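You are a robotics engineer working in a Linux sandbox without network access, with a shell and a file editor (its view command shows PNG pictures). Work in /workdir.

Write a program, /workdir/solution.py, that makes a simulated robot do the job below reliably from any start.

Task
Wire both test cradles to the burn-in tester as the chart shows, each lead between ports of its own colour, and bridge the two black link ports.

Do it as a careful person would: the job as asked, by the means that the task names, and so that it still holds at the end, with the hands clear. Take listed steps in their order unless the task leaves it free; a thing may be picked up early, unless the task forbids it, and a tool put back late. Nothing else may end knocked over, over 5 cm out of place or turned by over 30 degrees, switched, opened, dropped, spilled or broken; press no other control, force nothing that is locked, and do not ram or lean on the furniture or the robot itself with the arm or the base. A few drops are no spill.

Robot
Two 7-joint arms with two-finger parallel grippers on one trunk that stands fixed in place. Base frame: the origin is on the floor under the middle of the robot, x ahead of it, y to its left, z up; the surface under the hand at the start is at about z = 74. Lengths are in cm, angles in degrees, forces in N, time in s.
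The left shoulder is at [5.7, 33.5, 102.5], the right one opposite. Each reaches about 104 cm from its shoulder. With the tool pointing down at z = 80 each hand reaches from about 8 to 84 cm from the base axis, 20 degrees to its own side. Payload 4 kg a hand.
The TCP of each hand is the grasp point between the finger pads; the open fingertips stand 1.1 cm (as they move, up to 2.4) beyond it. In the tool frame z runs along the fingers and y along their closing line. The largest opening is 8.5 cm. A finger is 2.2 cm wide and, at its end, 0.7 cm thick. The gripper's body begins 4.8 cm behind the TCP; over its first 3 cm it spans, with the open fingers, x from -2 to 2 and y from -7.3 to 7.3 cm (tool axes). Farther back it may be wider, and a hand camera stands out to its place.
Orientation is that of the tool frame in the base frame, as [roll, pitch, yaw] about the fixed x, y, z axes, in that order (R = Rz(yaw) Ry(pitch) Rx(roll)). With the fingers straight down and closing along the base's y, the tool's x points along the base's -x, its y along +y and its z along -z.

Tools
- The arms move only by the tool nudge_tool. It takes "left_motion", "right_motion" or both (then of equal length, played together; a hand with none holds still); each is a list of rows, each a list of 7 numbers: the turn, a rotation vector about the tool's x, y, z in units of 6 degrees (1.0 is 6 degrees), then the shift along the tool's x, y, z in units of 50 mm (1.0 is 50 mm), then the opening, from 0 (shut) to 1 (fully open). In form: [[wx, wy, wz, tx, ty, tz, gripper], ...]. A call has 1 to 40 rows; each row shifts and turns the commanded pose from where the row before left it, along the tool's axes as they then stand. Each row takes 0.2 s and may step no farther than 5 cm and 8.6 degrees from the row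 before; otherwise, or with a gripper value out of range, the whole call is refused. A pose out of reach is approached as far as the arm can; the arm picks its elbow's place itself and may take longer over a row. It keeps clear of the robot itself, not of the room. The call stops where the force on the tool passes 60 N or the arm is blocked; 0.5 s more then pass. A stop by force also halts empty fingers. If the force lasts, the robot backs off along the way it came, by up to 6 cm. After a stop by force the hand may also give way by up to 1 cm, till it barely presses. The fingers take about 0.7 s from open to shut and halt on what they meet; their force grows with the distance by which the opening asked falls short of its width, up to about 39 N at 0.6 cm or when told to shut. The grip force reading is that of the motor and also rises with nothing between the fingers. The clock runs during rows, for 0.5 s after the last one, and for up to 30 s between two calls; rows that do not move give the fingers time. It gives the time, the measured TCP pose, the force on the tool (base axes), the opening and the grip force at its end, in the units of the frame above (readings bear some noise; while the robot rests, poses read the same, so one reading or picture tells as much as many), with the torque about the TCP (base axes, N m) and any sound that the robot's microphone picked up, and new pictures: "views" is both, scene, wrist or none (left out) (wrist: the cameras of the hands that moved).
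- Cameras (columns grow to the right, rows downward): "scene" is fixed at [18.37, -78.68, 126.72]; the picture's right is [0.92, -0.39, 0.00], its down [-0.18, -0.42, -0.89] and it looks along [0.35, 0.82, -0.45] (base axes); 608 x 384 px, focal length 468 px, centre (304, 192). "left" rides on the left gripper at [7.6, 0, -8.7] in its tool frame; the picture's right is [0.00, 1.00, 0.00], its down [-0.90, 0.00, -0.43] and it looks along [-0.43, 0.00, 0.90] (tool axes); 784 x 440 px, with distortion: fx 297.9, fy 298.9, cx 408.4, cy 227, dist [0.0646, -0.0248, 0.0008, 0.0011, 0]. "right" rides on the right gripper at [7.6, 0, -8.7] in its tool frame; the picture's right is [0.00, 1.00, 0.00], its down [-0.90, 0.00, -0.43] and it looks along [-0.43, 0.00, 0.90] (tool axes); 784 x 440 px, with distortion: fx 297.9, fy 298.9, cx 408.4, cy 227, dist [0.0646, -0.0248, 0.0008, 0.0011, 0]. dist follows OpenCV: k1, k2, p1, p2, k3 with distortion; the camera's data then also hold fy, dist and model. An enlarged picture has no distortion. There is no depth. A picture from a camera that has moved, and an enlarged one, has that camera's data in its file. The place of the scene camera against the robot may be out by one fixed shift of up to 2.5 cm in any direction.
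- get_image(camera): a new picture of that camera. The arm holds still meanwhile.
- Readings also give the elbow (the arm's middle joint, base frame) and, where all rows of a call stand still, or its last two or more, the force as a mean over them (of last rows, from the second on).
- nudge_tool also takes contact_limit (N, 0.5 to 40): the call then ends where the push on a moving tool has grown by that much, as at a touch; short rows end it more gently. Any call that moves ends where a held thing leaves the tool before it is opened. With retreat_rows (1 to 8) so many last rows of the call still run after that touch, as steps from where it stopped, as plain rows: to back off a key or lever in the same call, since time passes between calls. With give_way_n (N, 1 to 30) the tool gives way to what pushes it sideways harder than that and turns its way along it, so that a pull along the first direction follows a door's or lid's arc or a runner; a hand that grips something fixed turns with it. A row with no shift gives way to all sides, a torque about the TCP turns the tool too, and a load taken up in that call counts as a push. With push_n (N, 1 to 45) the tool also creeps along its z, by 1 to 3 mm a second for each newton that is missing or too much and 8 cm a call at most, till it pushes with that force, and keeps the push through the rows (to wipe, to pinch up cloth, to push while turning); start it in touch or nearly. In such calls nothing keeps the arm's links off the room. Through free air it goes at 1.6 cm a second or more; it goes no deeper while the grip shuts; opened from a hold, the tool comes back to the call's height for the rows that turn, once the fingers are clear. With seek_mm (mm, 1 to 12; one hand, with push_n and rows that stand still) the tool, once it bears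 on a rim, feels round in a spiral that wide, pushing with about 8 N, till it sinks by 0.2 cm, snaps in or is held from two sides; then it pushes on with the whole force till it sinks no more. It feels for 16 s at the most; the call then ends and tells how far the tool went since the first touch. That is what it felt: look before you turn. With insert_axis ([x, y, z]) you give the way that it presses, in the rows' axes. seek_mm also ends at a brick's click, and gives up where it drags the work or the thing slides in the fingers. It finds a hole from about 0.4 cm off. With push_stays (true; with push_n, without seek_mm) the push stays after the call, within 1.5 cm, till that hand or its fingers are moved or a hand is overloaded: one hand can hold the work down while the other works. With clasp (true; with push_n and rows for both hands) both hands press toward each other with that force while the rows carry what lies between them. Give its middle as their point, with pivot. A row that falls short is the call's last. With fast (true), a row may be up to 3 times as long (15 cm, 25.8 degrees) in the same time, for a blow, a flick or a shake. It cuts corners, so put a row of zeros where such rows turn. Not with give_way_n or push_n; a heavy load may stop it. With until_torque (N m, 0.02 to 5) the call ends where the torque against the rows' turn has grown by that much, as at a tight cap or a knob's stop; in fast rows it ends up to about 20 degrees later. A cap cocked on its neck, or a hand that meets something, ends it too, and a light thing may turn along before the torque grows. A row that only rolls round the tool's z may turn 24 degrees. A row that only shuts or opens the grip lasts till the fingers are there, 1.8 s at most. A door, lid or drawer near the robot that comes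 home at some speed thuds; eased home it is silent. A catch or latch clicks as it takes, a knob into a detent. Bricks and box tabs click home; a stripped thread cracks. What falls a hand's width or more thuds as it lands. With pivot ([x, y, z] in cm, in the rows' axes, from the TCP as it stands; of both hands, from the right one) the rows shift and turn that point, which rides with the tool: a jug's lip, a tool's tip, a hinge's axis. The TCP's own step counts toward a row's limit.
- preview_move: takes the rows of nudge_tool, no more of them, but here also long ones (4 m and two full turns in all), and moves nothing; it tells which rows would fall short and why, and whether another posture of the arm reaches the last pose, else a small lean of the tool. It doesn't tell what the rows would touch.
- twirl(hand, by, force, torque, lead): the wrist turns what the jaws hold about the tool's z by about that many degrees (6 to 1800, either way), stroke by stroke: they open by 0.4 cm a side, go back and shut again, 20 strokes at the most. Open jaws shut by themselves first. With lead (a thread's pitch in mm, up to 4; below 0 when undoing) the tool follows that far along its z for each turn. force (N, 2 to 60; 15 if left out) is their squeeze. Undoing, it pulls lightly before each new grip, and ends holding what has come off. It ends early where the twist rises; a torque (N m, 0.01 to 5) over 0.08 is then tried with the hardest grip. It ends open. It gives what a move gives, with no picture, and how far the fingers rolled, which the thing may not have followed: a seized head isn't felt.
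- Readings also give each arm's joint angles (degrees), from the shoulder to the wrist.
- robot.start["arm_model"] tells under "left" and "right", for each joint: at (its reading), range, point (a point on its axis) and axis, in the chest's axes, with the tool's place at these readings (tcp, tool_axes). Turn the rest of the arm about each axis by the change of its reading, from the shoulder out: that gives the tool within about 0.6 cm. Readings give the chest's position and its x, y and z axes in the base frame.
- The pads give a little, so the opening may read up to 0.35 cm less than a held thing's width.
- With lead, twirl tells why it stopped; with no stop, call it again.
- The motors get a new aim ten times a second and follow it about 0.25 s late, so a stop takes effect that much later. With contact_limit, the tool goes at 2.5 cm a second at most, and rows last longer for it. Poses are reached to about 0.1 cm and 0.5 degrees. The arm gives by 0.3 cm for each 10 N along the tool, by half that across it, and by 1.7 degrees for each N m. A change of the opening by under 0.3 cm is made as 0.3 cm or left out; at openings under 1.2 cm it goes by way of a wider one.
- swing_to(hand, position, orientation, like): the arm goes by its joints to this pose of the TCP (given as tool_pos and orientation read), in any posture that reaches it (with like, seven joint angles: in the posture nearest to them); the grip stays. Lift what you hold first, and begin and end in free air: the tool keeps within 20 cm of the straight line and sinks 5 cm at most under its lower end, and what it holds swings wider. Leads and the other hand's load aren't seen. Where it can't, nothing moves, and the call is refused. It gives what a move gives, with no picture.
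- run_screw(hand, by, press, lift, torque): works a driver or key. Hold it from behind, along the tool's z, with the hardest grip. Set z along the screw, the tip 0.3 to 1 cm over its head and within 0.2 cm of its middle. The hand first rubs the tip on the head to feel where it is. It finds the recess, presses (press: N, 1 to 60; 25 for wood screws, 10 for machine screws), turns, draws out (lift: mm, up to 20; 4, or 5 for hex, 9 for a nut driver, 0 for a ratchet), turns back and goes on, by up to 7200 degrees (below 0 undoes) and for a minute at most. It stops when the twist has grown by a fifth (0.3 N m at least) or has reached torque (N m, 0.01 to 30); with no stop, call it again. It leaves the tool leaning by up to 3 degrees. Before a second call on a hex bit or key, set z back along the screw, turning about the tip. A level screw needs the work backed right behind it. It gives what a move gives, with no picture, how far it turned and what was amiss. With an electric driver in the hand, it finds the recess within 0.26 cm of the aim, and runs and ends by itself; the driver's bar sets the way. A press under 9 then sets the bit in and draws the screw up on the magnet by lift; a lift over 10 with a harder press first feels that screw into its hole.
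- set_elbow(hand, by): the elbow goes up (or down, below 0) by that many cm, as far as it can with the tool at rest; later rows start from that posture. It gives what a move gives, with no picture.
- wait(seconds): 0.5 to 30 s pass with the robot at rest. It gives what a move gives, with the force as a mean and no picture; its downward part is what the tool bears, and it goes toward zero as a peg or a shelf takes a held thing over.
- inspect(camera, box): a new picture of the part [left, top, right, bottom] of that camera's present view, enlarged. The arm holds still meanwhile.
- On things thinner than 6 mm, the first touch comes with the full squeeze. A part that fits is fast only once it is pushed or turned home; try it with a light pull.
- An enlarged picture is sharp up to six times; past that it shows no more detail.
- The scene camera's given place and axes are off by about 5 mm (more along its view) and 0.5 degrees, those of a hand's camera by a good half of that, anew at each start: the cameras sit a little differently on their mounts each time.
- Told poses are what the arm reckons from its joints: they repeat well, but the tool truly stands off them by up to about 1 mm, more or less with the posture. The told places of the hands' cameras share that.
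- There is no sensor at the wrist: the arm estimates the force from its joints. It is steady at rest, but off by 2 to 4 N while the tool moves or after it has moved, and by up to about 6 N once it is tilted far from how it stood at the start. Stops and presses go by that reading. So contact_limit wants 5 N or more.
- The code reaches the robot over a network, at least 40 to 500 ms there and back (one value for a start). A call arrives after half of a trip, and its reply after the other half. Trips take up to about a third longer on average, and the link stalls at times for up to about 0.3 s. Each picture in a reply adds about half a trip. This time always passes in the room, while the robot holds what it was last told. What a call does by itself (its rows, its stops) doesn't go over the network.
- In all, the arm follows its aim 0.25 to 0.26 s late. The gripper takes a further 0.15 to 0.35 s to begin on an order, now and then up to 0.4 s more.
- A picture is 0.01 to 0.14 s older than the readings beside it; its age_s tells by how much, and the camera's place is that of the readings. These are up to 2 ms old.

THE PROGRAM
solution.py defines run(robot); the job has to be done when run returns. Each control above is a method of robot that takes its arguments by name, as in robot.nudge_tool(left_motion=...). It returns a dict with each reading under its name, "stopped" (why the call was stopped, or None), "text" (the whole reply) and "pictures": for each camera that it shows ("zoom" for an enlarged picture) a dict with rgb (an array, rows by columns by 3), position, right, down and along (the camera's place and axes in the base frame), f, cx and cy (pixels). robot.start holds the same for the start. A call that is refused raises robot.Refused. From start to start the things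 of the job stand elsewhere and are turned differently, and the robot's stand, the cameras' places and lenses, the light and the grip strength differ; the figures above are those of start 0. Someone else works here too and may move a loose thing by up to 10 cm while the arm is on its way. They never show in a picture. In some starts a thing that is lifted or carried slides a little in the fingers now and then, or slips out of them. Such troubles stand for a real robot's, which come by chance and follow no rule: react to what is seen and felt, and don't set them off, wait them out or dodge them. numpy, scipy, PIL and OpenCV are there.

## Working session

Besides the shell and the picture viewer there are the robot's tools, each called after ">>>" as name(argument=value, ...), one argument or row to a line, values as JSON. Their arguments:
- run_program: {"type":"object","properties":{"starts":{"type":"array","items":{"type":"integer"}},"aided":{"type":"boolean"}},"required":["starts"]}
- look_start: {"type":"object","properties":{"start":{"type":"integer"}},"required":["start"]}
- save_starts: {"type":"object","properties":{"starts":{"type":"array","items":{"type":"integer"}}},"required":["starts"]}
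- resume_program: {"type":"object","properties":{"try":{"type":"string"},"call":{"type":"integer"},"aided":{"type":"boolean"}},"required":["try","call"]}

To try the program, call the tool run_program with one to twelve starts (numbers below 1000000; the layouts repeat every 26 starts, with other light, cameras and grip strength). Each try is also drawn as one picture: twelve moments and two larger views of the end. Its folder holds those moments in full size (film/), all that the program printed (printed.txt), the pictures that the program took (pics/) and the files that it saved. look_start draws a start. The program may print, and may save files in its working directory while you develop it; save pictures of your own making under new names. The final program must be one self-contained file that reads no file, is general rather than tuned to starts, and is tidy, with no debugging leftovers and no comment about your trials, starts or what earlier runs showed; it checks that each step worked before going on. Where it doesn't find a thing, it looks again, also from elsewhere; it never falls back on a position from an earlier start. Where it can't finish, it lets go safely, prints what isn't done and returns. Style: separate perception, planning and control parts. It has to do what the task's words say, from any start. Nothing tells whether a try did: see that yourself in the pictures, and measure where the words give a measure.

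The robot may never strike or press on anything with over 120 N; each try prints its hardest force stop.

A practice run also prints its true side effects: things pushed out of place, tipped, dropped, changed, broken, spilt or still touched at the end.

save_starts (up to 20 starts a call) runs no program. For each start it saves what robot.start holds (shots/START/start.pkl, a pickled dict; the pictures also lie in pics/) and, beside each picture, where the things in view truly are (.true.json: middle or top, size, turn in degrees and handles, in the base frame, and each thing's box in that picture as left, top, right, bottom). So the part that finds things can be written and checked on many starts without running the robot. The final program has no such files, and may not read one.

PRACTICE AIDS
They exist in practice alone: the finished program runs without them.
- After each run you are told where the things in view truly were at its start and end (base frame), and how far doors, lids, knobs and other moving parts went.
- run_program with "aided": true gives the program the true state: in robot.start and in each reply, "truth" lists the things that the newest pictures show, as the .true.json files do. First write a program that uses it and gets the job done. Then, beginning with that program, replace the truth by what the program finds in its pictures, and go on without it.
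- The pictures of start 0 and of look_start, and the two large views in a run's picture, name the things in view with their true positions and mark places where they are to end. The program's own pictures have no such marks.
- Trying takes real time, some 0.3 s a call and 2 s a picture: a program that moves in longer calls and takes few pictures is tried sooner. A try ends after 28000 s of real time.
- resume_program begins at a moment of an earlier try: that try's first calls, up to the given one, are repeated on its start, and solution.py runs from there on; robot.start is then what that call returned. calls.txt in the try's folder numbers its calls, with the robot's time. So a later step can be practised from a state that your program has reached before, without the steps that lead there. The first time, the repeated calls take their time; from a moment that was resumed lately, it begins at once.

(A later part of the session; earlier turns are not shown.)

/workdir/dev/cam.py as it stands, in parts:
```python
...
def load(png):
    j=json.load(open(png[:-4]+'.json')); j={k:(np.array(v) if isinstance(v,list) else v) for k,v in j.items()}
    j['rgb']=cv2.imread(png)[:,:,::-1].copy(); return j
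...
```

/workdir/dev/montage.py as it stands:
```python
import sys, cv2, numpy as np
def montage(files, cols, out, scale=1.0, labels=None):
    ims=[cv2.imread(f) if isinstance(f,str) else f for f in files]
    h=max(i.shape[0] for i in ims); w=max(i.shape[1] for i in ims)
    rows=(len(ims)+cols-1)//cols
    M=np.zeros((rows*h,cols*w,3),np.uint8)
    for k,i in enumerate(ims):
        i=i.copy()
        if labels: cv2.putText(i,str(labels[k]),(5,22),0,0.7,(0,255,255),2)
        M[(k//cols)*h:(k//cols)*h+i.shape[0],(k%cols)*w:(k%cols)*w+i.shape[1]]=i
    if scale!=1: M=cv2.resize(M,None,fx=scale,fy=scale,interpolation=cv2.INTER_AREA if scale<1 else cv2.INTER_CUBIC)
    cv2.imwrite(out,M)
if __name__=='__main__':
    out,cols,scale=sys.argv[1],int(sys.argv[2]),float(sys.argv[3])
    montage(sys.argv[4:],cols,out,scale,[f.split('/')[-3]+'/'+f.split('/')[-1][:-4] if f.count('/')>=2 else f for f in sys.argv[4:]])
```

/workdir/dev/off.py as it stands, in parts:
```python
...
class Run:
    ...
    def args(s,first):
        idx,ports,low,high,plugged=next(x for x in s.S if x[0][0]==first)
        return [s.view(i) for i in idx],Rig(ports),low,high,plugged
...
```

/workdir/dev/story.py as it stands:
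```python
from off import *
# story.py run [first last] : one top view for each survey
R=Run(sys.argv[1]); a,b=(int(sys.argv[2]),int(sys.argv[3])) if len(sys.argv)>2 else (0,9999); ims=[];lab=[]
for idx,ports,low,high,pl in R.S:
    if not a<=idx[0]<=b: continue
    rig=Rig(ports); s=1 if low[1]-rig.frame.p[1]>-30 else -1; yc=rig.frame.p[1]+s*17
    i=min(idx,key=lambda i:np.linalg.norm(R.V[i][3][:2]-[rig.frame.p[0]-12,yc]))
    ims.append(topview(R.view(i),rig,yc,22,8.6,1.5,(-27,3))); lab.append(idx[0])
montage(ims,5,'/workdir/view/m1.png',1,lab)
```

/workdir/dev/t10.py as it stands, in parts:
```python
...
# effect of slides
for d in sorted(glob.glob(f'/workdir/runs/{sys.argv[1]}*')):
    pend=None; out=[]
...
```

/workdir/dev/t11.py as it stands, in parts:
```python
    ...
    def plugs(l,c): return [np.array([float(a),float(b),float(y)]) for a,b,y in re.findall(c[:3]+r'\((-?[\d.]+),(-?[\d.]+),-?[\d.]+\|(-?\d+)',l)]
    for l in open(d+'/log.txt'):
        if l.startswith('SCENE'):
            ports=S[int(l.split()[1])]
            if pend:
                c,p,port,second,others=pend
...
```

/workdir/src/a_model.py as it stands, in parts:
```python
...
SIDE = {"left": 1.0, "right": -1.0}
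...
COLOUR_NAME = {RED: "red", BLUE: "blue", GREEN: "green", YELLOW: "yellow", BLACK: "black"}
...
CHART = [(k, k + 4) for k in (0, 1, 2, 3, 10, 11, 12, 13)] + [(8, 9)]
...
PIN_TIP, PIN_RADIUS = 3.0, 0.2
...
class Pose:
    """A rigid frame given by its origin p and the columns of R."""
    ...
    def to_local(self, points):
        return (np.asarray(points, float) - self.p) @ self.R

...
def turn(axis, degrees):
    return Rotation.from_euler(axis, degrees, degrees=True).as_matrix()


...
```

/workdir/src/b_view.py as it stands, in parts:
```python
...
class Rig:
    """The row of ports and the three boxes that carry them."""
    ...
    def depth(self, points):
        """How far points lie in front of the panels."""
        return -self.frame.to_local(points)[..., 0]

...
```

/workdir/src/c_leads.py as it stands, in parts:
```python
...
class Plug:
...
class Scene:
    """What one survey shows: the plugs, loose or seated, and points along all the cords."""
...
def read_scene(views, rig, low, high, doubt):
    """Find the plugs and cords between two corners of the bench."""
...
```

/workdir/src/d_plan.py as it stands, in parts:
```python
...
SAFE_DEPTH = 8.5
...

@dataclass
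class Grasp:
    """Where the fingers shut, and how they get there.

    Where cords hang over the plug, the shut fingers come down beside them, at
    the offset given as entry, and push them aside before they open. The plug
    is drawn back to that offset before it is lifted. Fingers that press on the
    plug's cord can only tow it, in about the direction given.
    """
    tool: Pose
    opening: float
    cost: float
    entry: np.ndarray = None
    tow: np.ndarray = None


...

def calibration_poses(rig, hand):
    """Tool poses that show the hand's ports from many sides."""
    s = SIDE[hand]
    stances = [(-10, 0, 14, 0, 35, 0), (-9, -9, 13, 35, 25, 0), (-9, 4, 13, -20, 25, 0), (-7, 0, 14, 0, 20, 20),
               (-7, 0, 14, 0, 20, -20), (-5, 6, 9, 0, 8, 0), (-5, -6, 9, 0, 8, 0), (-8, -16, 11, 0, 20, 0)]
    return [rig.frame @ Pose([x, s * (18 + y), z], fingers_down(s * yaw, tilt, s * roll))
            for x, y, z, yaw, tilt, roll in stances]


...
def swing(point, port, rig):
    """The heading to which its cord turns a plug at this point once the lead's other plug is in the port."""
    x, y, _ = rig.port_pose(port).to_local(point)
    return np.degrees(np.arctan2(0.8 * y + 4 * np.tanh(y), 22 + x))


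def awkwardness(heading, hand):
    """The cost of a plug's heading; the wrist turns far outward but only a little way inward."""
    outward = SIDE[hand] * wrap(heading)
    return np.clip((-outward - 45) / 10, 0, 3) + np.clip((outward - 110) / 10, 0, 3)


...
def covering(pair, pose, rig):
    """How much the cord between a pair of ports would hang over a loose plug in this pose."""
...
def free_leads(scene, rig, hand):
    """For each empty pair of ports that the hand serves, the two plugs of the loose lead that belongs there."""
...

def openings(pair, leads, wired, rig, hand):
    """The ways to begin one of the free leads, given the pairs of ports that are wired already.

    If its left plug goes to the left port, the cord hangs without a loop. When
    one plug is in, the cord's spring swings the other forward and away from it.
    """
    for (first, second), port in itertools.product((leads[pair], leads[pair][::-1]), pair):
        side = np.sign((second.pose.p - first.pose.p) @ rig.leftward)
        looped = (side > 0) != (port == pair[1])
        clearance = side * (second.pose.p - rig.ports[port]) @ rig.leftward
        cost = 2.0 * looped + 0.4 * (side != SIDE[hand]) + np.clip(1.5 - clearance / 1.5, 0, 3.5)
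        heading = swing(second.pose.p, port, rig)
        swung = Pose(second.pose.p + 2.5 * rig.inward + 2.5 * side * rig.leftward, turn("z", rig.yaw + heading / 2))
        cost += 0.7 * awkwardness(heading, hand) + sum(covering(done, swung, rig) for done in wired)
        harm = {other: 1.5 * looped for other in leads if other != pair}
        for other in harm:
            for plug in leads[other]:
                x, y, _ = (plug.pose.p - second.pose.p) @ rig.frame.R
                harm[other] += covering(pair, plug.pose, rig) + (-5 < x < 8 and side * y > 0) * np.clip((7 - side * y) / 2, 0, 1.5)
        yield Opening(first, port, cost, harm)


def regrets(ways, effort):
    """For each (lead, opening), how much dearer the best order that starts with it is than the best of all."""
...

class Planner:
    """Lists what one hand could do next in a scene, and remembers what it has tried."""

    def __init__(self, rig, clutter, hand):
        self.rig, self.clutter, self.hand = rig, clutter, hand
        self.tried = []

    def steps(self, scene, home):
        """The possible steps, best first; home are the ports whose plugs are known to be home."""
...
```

```bash
cd /workdir/dev; python sum.py 011_start114; awk '/^SCENE 148 /,/^SCENE 17[0-9] /' ../runs/011_start114/log.txt | grep -E "HOME|relaxed|NOTE|FAILED|STEP|OUT|sight|gap|heard" | sed -E "s/\{'contact_limit': 9.0\}/CL/" | cut -c1-190 | head -50
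```

```text
== 011_start114 L10 29 steps 10 slides t 1616.2 wall 53642 56173 All nine leads are plugged in.
  88 yel(55,12|85)>3 g0.1 SEEK-1.03
  98 red(51,19|-16)>0 g0.0 SEEK-1.08
  148 blu(50,-1|-67)>5 g0.9 SEEK-1.82 home157(-0.27,-0.02)F NOTE pull 0.53 1.6 home158(-0.29,0.02)F NOTE pull 0.47 1.7 home159(-0.28,0.18)F NOTE pull 0.46 0.7 s160q0.37(-0.46,0.09,17.82) home161(-0.19,0.2)F NOTE pull 0.58 0.7 home162(-0.18,0.36)F NOTE pull 0.4 1.2 home163(-0.2,0.36)F NOTE pull 0.33 1.6 s164q0.32(-0.53,0.06,18.45) home165(-0.18,0.2)F NOTE pull 0.54 1.1 home166(-0.19,0.26)F NOTE pull 0.41 1.7 home167(-0.24,0.22)F NOTE pull 0.33 2.0 FAILED the plug did not go home
OUT
STEP blue [49.65, -1.04, 74.74] -67 port 5 cost -13.08 0.92 open 2.6 tip 0.35 entry None place [48.87, 0.8, 74.64] tow False rank 0
  sight 155 q 0.75 [-0.12, -0.06, -0.08] [0.0, 1.38, 0.14]
  sight 156 q 0.75 [-0.03, -0.07, -0.03] [0.0, 0.23, 0.2]
  gap 0.08 [-0.4, 2.0, 1.0]
  seek gap -1.82
  HOME 5 -0.34 False [-16.8, 5.8, 4.1]
  relaxed 157 -0.27 -0.02 [-5.4, 2.4, 0.9]
NOTE pull 0.53 1.6
  HOME 5 -0.36 False [-23.2, 7.6, 6.3]
  relaxed 158 -0.29 0.02 [-6.5, 2.8, 1.2]
NOTE pull 0.47 1.7
  HOME 5 -0.36 False [-28.3, 8.9, 6.7]
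  relaxed 159 -0.28 0.18 [-7.1, 3.2, 0.4]
NOTE pull 0.46 0.7
  sight 160 q 0.37 [-0.46, -0.03, 0.09] [0.01, 17.82, 0.04]
  gap -0.65 [1.1, 0.8, 0.4]
  HOME 5 -0.21 False [-15.3, 3.5, 4.6]
  relaxed 161 -0.19 0.2 [-5.4, 0.2, 0.1]
NOTE pull 0.58 0.7
  HOME 5 -0.26 False [-24.8, 5.8, 7.0]
  relaxed 162 -0.18 0.36 [-7.6, 0.7, 0.8]
NOTE pull 0.4 1.2
  HOME 5 -0.3 False [-27.9, 7.2, 8.5]
  relaxed 163 -0.2 0.36 [-8.7, 2.6, 1.4]
NOTE pull 0.33 1.6
  sight 164 q 0.32 [-0.53, 0.0, 0.06] [-0.01, 18.45, -0.03]
  gap -0.64 [0.5, 1.5, -0.1]
  HOME 5 -0.24 False [-14.7, 5.2, 4.1]
  relaxed 165 -0.18 0.2 [-5.6, 2.3, 1.0]
NOTE pull 0.54 1.1
  HOME 5 -0.27 False [-24.5, 7.8, 7.3]
  relaxed 166 -0.19 0.26 [-6.7, 3.0, 1.5]
NOTE pull 0.41 1.7
  HOME 5 -0.29 False [-25.8, 8.7, 7.0]
  relaxed 167 -0.24 0.22 [-10.0, 4.0, 2.9]
NOTE pull 0.33 2.0
FAILED the plug did not go home
OUT
STEP blue [48.47, 1.7, 74.82] -76 port 5 cost -13.5 0.5 open 2.6 tip 0.35 entry None place [47.98, 3.64, 74.64] tow False rank 0
  sight 175 q 0.8 [0.05, -0.02, -0.0] [0.0, 0.15, -0.04]
  sight 176 q 0.7 [-0.1, -0.12, -0.02] [-0.0, -0.24, 0.11]
  gap -0.51 [-1.9, 3.6, 1.1]
   mv l t 972.1 8 {'contact_limit': 34} [62.44, 4.98, 80.51] [179.4, 8.4, 179.7] F [-22.6, 9.1, 5.0] w 1.32 j7 116.8 ['heard: snap']
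  HOME 5 -0.01 True [-22.6, 9.1, 5.0]
  relaxed 177 -0.03 0.08 [-4.5, 3.7, -0.8]
```

```bash
cd /workdir/dev; python sum.py 011_start115; python sum.py 011_start106;  python sum.py 011_start107; python sum.py 011_start105; python story.py 011_start115 60 215
```

```text
== 011_start115 L11 44 steps 20 slides t 2415.3 wall 53607 56932 All nine leads are plugged in.
  40 bla(57,9|-32)>(54,14) g0.1 rq0.5(-0.06,-0.07)
  59 yel(52,26|-11)>7 g0.0 SEEK-1.02
  69 yel(55,31|41)>3 g0.0 SEEK-0.92
  129 blu(58,24|-15)>1 g2.5 e[-2.1,2.1] rq0.05(-0.06,-0.02) FAILED the plug is not where it was
  142 blu(53,30|68)>(52,29) g1.6 e[2.9,0.4] r42 rq0.45(0.07,-0.14)
  149 blu(52,30|73)>1 g4.4 e[-5.3,-1.2] r43 FAILED the plug was held back on the way
  156 blu(52,31|73)>(44,29) g1.0 r40 NOSTEP 0 NOSTEP 0 NOSTEP 0 OUT (3, np.float64(0.28))
  181 blu(52,32|82)>1 g7.3 e[5.4,-0.7] r36 FAILED something is in the way of the fingers NOSTEP 0
  200 blu(51,30|78)>(52,29) g1.3 e[-1.3,-1.4] r12 rq0.9(0.58,-0.05)
  207 blu(52,30|76)>1 g5.9 e[1.1,-4.0] r27 FAILED something is in the way of the fingers
  220 blu(53,30|69)>1 g4.1 e[-0.4,-1.1] r17 NOTE cord on pin 227 s228q0.57(0.43,-0.32,-7.38) home230(0.75,0.82)F NOTE regrip home231(-0.35,0.36)T
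  335 red(50,-8|-2)>10 g2.4 e[0.9,-1.7] FAILED the plug was held back on the way
  360 red(49,-12|-6)>14 g0.5 s367q0.05(0.08,0.03,-0.15) FAILED the plug has turned in the fingers
  368 red(49,-14|-43)>14 g0.0 SEEK-1.33 home377(0.13,0.02)T
== 011_start106 L2 34 steps 13 slides t 1724.2 wall 53650 56408 All nine leads are plugged in.
  155 blu(61,12|-3)>(53,12) g1.2 TOW NOTE snag 1
  253 red(49,-23|-23)>10 g2.9 e[1.2,-1.5] NOTE snag 1 FAILED the plug was held back on the way
  261 red(51,-24|-26)>10 g1.2 e[1.2,0.0] FAILED the plug was held back on the way
  269 red(49,-27|-39)>14 g0.0 s276q0.0(0.0,0.0,-0.0) FAILED the plug has turned in the fingers
  297 red(52,-24|-34)>10 g1.9 e[1.7,2.4] s304q0.52(-0.35,0.21,3.55) SEEK-0.72 home306(0.18,0.04)T
== 011_start107 L3 36 steps 15 slides t 1786.2 wall 53625 56394 All nine leads are plugged in.
  44 red(47,25|-24)>4 g1.9 e[-0.8,-1.8] SEEK-1.03
  91 blu(56,9|6)>5 g0.0 SEEK-0.98
  107 blu(59,19|7)>1 g1.5 e[-0.1,1.1] FAILED the fingers came down on something
  114 blu(59,19|8)>1 g1.9 e[-1.9,-0.2] s121q0.62(0.24,-0.23,-2.91)
  124 yel(54,26|26)>3 g0.8 s132q0.57(0.28,-0.36,-12.87) SEEK-0.65 home133(0.86,0.94)F NOTE regrip FAILED the fingers did not shut on the plug alone
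  141 yel(58,23|16)>7 g0.2 SEEK-1.18
  151 yel(61,26|-5)>3 g4.0 e[-1.1,-0.4] s159q0.62(-0.12,-0.09,-14.23) SEEK0.07 SEEK-0.04 s161q0.77(0.43,-0.78,-17.7) FAILED the plug has turned in the fingers
  237 red(53,-21|-57)>14 g0.0 SEEK-0.85
  247 gre(64,-32|27)>(55,-31) g0.5 r1 rq0.5(-0.12,0.02)
  291 blu(54,-13|-51)>15 g1.4 e[-0.4,-1.1] s298q0.62(-0.37,0.34,8.14) SEEK-0.42 home300(0.95,0.86)F NOTE regrip
  316 gre(62,-29|36)>12 g1.8 s323q0.47(0.12,-0.53,18.46) s324q0.47(0.78,-0.3,-2.72) home325(-0.02,0.8)F NOTE regrip home326(-0.41,0.12)T
== 011_start105 L1 30 steps 11 slides t 1518.0 wall 53628 55837 All nine leads are plugged in.
  37 yel(55,28|2)>3 g0.0 SEEK-0.85 home46(0.13,0.1)T
  94 bla(47,5|-43)>9 g2.9 rq0.25(-0.02,-0.02) FAILED the plug is not where it was
  236 yel(54,-11|-9)>17 g1.4 e[0.1,1.1] SEEK-0.88
```

View /workdir/view/m1.png

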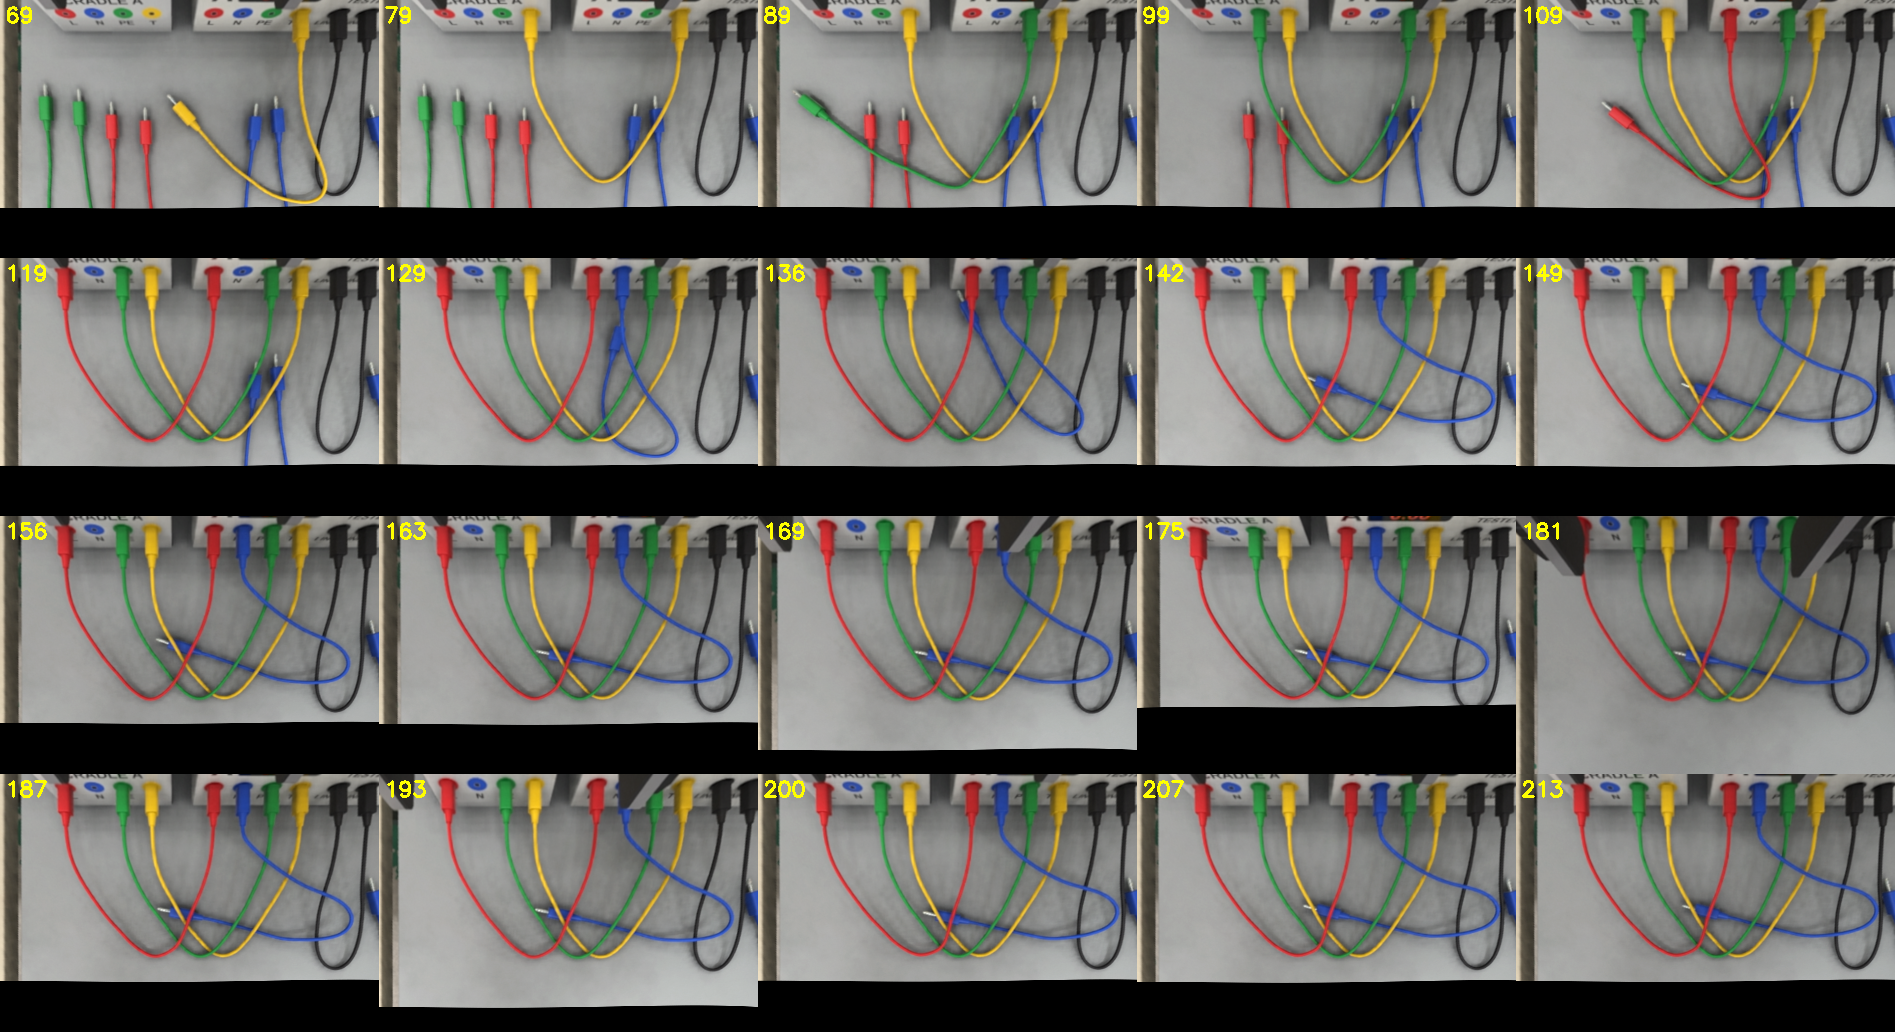

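```bash
cd /workdir; cp -r src /tmp/src_011; cat > dev/t12.py <<'E'
from off import *
# t12.py prefix : planned order at the first scene of each hand after tidying
import re
for d in sorted(glob.glob(f'/workdir/runs/{sys.argv[1]}*')):
    n=d.split('/')[-1]; R=Run(n); cache=f'/tmp/first_{n}.pkl'
    if not os.path.exists(cache):
        firsts={}; cur=None
        for l in open(d+'/log.txt'):
            if l.startswith('SCENE'): cur=int(l.split()[1])
            if l.startswith('   mv'): h=l.split()[1]
            if l.startswith('STEP') and 'port None' not in l and h not in firsts: firsts[h]=cur
        out=[]
        for h,i in firsts.items():
            views,rig,low,high,_=R.args(i); sc=read_scene(views,rig,low,high,0)
            out.append(({'l':'left','r':'right'}[h],rig.ports,[(p.colour,p.pose.p,p.pose.R,p.port,None if p.partner is None else sc.plugs.index(p.partner)) for p in sc.plugs]))
        pickle.dump(out,open(cache,'wb'))
    for hand,ports,P in pickle.load(open(cache,'rb')):
        rig=Rig(ports); plugs=[Plug(c,Pose(p,Rm),port) for c,p,Rm,port,_ in P]
        for pl,x in zip(plugs,P): pl.partner=None if x[4] is None else plugs[x[4]]
        sc=Scene(plugs,np.zeros((0,3))); leads=free_leads(sc,rig,hand); wired=[pair for pair in CHART if set(pair)<=set(sc.seated)]
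        off=lambda p:SIDE[hand]*rig.frame.to_local(p.pose.p)[1]
        txt=' '.join('%s%.0f/%.0f'%(COLOUR_NAME[a.colour][:3],(off(a)+off(b))/2,rig.depth(a.pose.p)) for a,b in sorted(leads.values(),key=lambda l:off(l[0])))+' => '
        while leads:
            ways={pair:list(openings(pair,leads,wired,rig,hand)) for pair in leads}
            way,c=min(regrets(ways,{p:0.0 for p in plugs}),key=lambda x:x[1]); pair=next(p for p in leads if way.port in p)
            txt+='%s%s>%d(%.1f) '%(COLOUR_NAME[way.plug.colour][:3],'o' if off(way.plug)>off(way.plug.partner) else 'i',way.port,way.cost); del leads[pair]; wired.append(pair)
        print(n[-3:],hand[0],txt)
E
cd dev; python t12.py 011
```

```text
105 l bla1/14 blu9/10 yel17/9 red24/12 gre32/14 => yeli>7(0.0) redi>4(0.0) blao>8(0.4) blui>5(3.6) grei>6(0.0) 
105 r blu8/12 yel14/9 red24/11 gre35/11 => redi>10(0.0) yeli>13(2.3) blui>11(1.1) grei>12(0.0) 
106 l bla1/12 blu8/9 yel15/17 red25/10 gre32/5 => blao>8(0.4) yeli>7(0.0) grei>6(0.0) redi>4(0.0) blui>5(3.2) 
106 r blu8/9 yel17/10 red23/18 gre36/9 => yeli>13(0.0) blui>11(1.7) redi>10(0.9) grei>12(0.0) 
107 l bla0/10 blu9/10 red23/17 yel21/9 gre31/11 => redi>4(0.0) blao>8(0.4) blui>5(4.3) yelo>3(2.5) grei>6(0.0) 
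107 r blu7/14 yel14/10 red23/12 gre38/1 => redi>10(0.0) yeli>13(1.8) blui>11(1.6) grei>12(0.0) 
108 l bla1/9 blu7/16 yel12/8 red24/9 gre32/9 => blao>8(0.5) yelo>3(0.4) grei>6(0.0) redi>4(0.0) bluo>1(3.8) 
108 r blu8/10 yel16/13 red23/13 gre34/9 => redi>10(0.0) yeli>13(1.7) blui>11(1.5) grei>12(0.0) 
109 l bla0/11 blu8/10 yel16/10 red23/10 gre32/10 => redi>4(0.0) blao>8(0.4) yeli>7(0.0) blui>5(3.0) grei>6(0.0) 
109 r blu8/13 yel15/10 red24/13 => redi>10(0.0) yeli>13(2.5) blui>11(1.2) 
110 l bla5/9 blu8/15 yel16/10 red23/15 gre32/9 => blai>9(0.0) yeli>7(0.0) redi>4(0.0) blui>5(2.3) grei>6(0.0) 
110 r blu8/10 yel16/9 red22/10 gre33/10 => redi>10(0.0) yelo>17(0.9) blui>11(2.1) grei>12(0.0) 
111 l bla4/9 blu8/15 yel16/16 red24/9 gre32/19 => blai>9(0.0) redi>4(0.0) yeli>7(1.4) blui>5(2.9) grei>6(0.0) 
111 r blu10/14 yel16/12 red23/14 gre31/8 => redi>10(0.0) grei>12(0.0) yeli>13(2.0) bluo>15(3.0) 
112 l bla0/11 blu7/10 yel15/11 red18/18 gre30/11 => redi>4(0.0) blao>8(0.4) yeli>7(0.0) blui>5(3.3) grei>6(0.0) 
112 r blu7/13 yel16/11 red23/11 gre32/9 => redi>10(0.0) grei>12(0.0) yeli>13(2.6) blui>11(2.8) 
113 l bla1/10 blu8/9 yel16/12 red24/11 gre32/10 => blao>8(0.4) yeli>7(0.0) redi>4(0.0) blui>5(3.2) grei>6(0.0) 
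113 r blu-9/10 yel15/10 gre30/9 red24/16 => redi>10(0.0) yelo>17(1.3) grei>12(0.0) bluo>15(2.1) 
114 l bla-2/8 yel9/7 blu8/15 red24/14 gre33/10 => yeli>7(0.0) redi>4(0.0) blao>8(0.4) blui>5(2.8) grei>6(0.0) 
114 r blu8/15 yel13/9 red23/12 gre35/13 => yelo>17(1.1) blui>11(0.9) redi>10(1.8) grei>12(0.0) 
115 l bla0/11 blu8/11 yel15/13 red24/12 gre32/9 => blao>8(0.4) yeli>7(0.0) grei>6(0.0) redi>4(0.0) bluo>5(4.1) 
115 r blu8/12 yel25/7 red24/16 gre37/-0 => yeli>13(0.0) redi>10(1.0) blui>11(1.3) grei>12(0.0) 
116 l bla-0/10 blu8/10 yel15/15 red24/15 gre24/6 => redi>4(0.0) blao>8(0.4) greo>2(0.5) yeli>7(1.8) blui>5(3.1) 
116 r blu7/10 yel16/10 red23/14 gre30/7 => redi>10(0.0) grei>12(0.0) yeli>13(3.4) bluo>15(1.6) 
```

```bash
cd /workdir; python - <<'E'
import re
p='src/d_plan.py'; s=open(p).read()
old=s[s.index('@dataclass\nclass Opening:'):s.index('def calibration_poses')]
new='''@dataclass
class Opening:
    """A way to begin a lead: the plug, its port and its own cost.

    Harm is what it costs each other lead that is still loose, hindrance what
    each other lead costs it by being wired already.
    """
    plug: Plug
    port: int
    cost: float
    harm: dict
    hindrance: dict


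'''
s=s.replace(old,new)
old=s[s.index('def openings('):s.index('class Planner:')]
new='''def shutting_in(ports, pose, rig):
    """How much plugs seated in these ports would keep the hand from a loose plug in this pose."""
    aside = abs((rig.ports[list(ports)] - pose.p) @ rig.leftward)
    return np.clip((SAFE_DEPTH - rig.depth(pose.p)) / 3, 0, 1) * np.clip((6 - aside) / 3, 0, 1).sum()


def carried_along(first, second, port, rig):
    """Where the cord's spring leaves the second plug of a lead once the first has gone to this port."""
    _, apart, _ = (second.p - first.p) @ rig.frame.R
    travel = abs((rig.ports[port] - first.p) @ rig.leftward)
    advance = 3.3 + 0.2 * rig.depth(second.p) - 0.18 * travel - 0.34 * abs(apart)
    point = second.p + min(advance, rig.depth(second.p) - PIN_TIP) * rig.inward + 2.0 * np.sign(apart) * rig.leftward
    return Pose(point, turn("z", rig.yaw + swing(second.p, port, rig)))


def openings(pair, leads, wired, rig, hand):
    """The ways to begin one of the free leads, given the pairs of ports that are wired already.

    If its left plug goes to the left port, the cord hangs without a loop.
    """
    for (first, second), port in itertools.product((leads[pair], leads[pair][::-1]), pair):
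        side = np.sign((second.pose.p - first.pose.p) @ rig.leftward)
        looped = (side > 0) != (port == pair[1])
        swung = carried_along(first.pose, second.pose, port, rig)
        cost = 2.0 * looped + 0.4 * (side != SIDE[hand]) + 0.7 * awkwardness(swung.yaw - rig.yaw, hand)
        cost += np.clip(1.5 - side * (second.pose.p - rig.ports[port]) @ rig.leftward / 1.5, 0, 3.5)
        trouble = 1 + 0.3 * cost
        hindrance = {other: trouble * (covering(other, swung, rig) + 2.0 * shutting_in(other, swung, rig))
                     for other in [*leads, *wired] if other != pair}
        cost += sum(hindrance[other] for other in wired)
        harm = {other: 1.5 * looped for other in leads if other != pair}
        for other in harm:
            for plug in leads[other]:
                x, y, _ = (plug.pose.p - second.pose.p) @ rig.frame.R
                harm[other] += (-5 < x < 8 and side * y > 0) * np.clip((7 - side * y) / 2, 0, 1.5)
            hindrance[other] += covering(other, first.pose, rig) + 0.5 * covering(other, second.pose, rig)
        yield Opening(first, port, cost, harm, hindrance)


def regrets(ways, effort):
    """For each opening, how much dearer the best order that starts with it is than the best of all."""
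    def cost(way, lead, order):
        k = order.index(lead)
        return way.cost + sum(way.hindrance[other] for other in order[:k]) + sum(way.harm[other] for other in order[k + 1:])

    def cheapest(lead, order):
        return min(cost(way, lead, order) + effort[way.plug] for way in ways[lead])

    totals = {order: sum(cheapest(lead, order) for lead in order) for order in itertools.permutations(ways)}
    for lead in ways:
        order = min((order for order in totals if order[0] == lead), key=totals.get)
        regret = totals[order] - min(totals.values()) - cheapest(lead, order)
        least = min(effort[way.plug] for way in ways[lead])
        yield from ((way, cost(way, lead, order) + regret + 0.3 * least) for way in ways[lead])


'''
s=s.replace(old,new); open(p,'w').write(s)
E
cd dev; python t12.py 011
```

```text
105 l bla1/14 blu9/10 yel17/9 red24/12 gre32/14 => yeli>7(0.0) redi>4(0.0) blui>5(3.8) blao>8(0.4) grei>6(0.0) 
105 r blu8/12 yel14/9 red24/11 gre35/11 => yeli>13(0.0) blui>11(1.5) redi>10(1.9) grei>12(0.0) 
106 l bla1/12 blu8/9 yel15/17 red25/10 gre32/5 => redo>0(0.4) bluo>1(1.3) blai>9(0.0) yeli>7(1.8) grei>6(0.1) 
106 r blu8/9 yel17/10 red23/18 gre36/9 => blui>11(0.6) redi>10(0.0) yelo>17(3.2) grei>12(0.0) 
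107 l bla0/10 blu9/10 red23/17 yel21/9 gre31/11 => blui>5(1.5) blai>9(0.0) yelo>3(0.9) grei>6(0.0) redi>4(1.5) 
107 r blu7/14 yel14/10 red23/12 gre38/1 => yeli>13(0.4) blui>11(1.2) redi>10(1.8) grei>12(0.0) 
108 l bla1/9 blu7/16 yel12/8 red24/9 gre32/9 => yeli>7(0.0) grei>6(0.0) redi>4(0.1) bluo>1(2.5) blao>8(0.5) 
108 r blu8/10 yel16/13 red23/13 gre34/9 => blui>11(0.8) yeli>13(0.5) redi>10(1.5) grei>12(0.0) 
109 l bla0/11 blu8/10 yel16/10 red23/10 gre32/10 => redi>4(0.0) bluo>1(1.4) blai>9(0.0) yeli>7(0.5) grei>6(0.0) 
109 r blu8/13 yel15/10 red24/13 => yeli>13(0.0) bluo>15(1.5) redi>10(1.5) 
110 l bla5/9 blu8/15 yel16/10 red23/15 gre32/9 => blai>9(0.0) yeli>7(0.0) redi>4(0.0) blui>5(2.4) grei>6(0.0) 
110 r blu8/10 yel16/9 red22/10 gre33/10 => blui>11(0.5) yeli>13(1.2) redi>10(2.5) grei>12(0.0) 
111 l bla4/9 blu8/15 yel16/16 red24/9 gre32/19 => blai>9(0.0) redi>4(0.0) yeli>7(1.4) blui>5(2.9) grei>6(0.0) 
111 r blu10/14 yel16/12 red23/14 gre31/8 => yelo>17(1.4) blui>11(1.5) redo>14(2.6) grei>12(0.0) 
112 l bla0/11 blu7/10 yel15/11 red18/18 gre30/11 => redi>4(0.0) bluo>1(1.7) blai>9(0.0) yeli>7(0.8) grei>6(0.0) 
112 r blu7/13 yel16/11 red23/11 gre32/9 => redi>10(0.0) yelo>17(1.2) blui>11(1.6) grei>12(0.0) 
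113 l bla1/10 blu8/9 yel16/12 red24/11 gre32/10 => redi>4(0.0) bluo>1(1.3) blai>9(0.0) yeli>7(0.4) grei>6(0.0) 
113 r blu-9/10 yel15/10 gre30/9 red24/16 => redi>10(0.0) yelo>17(2.2) grei>12(0.0) bluo>15(2.1) 
114 l bla-2/8 yel9/7 blu8/15 red24/14 gre33/10 => yeli>7(0.0) redi>4(0.0) blui>5(2.9) blao>8(0.4) grei>6(0.0) 
114 r blu8/15 yel13/9 red23/12 gre35/13 => redi>10(0.0) yeli>13(2.3) blui>11(1.7) grei>12(0.0) 
115 l bla0/11 blu8/11 yel15/13 red24/12 gre32/9 => redo>0(0.5) bluo>1(1.6) blai>9(0.0) yeli>7(0.8) grei>6(0.0) 
115 r blu8/12 yel25/7 red24/16 gre37/-0 => yeli>13(0.0) redi>10(1.5) blui>11(2.4) grei>12(0.0) 
116 l bla-0/10 blu8/10 yel15/15 red24/15 gre24/6 => yelo>3(1.0) grei>6(0.0) redi>4(0.0) bluo>1(3.5) blao>8(0.4) 
116 r blu7/10 yel16/10 red23/14 gre30/7 => yeli>13(0.0) bluo>15(1.3) redo>14(2.6) grei>12(0.0) 
```

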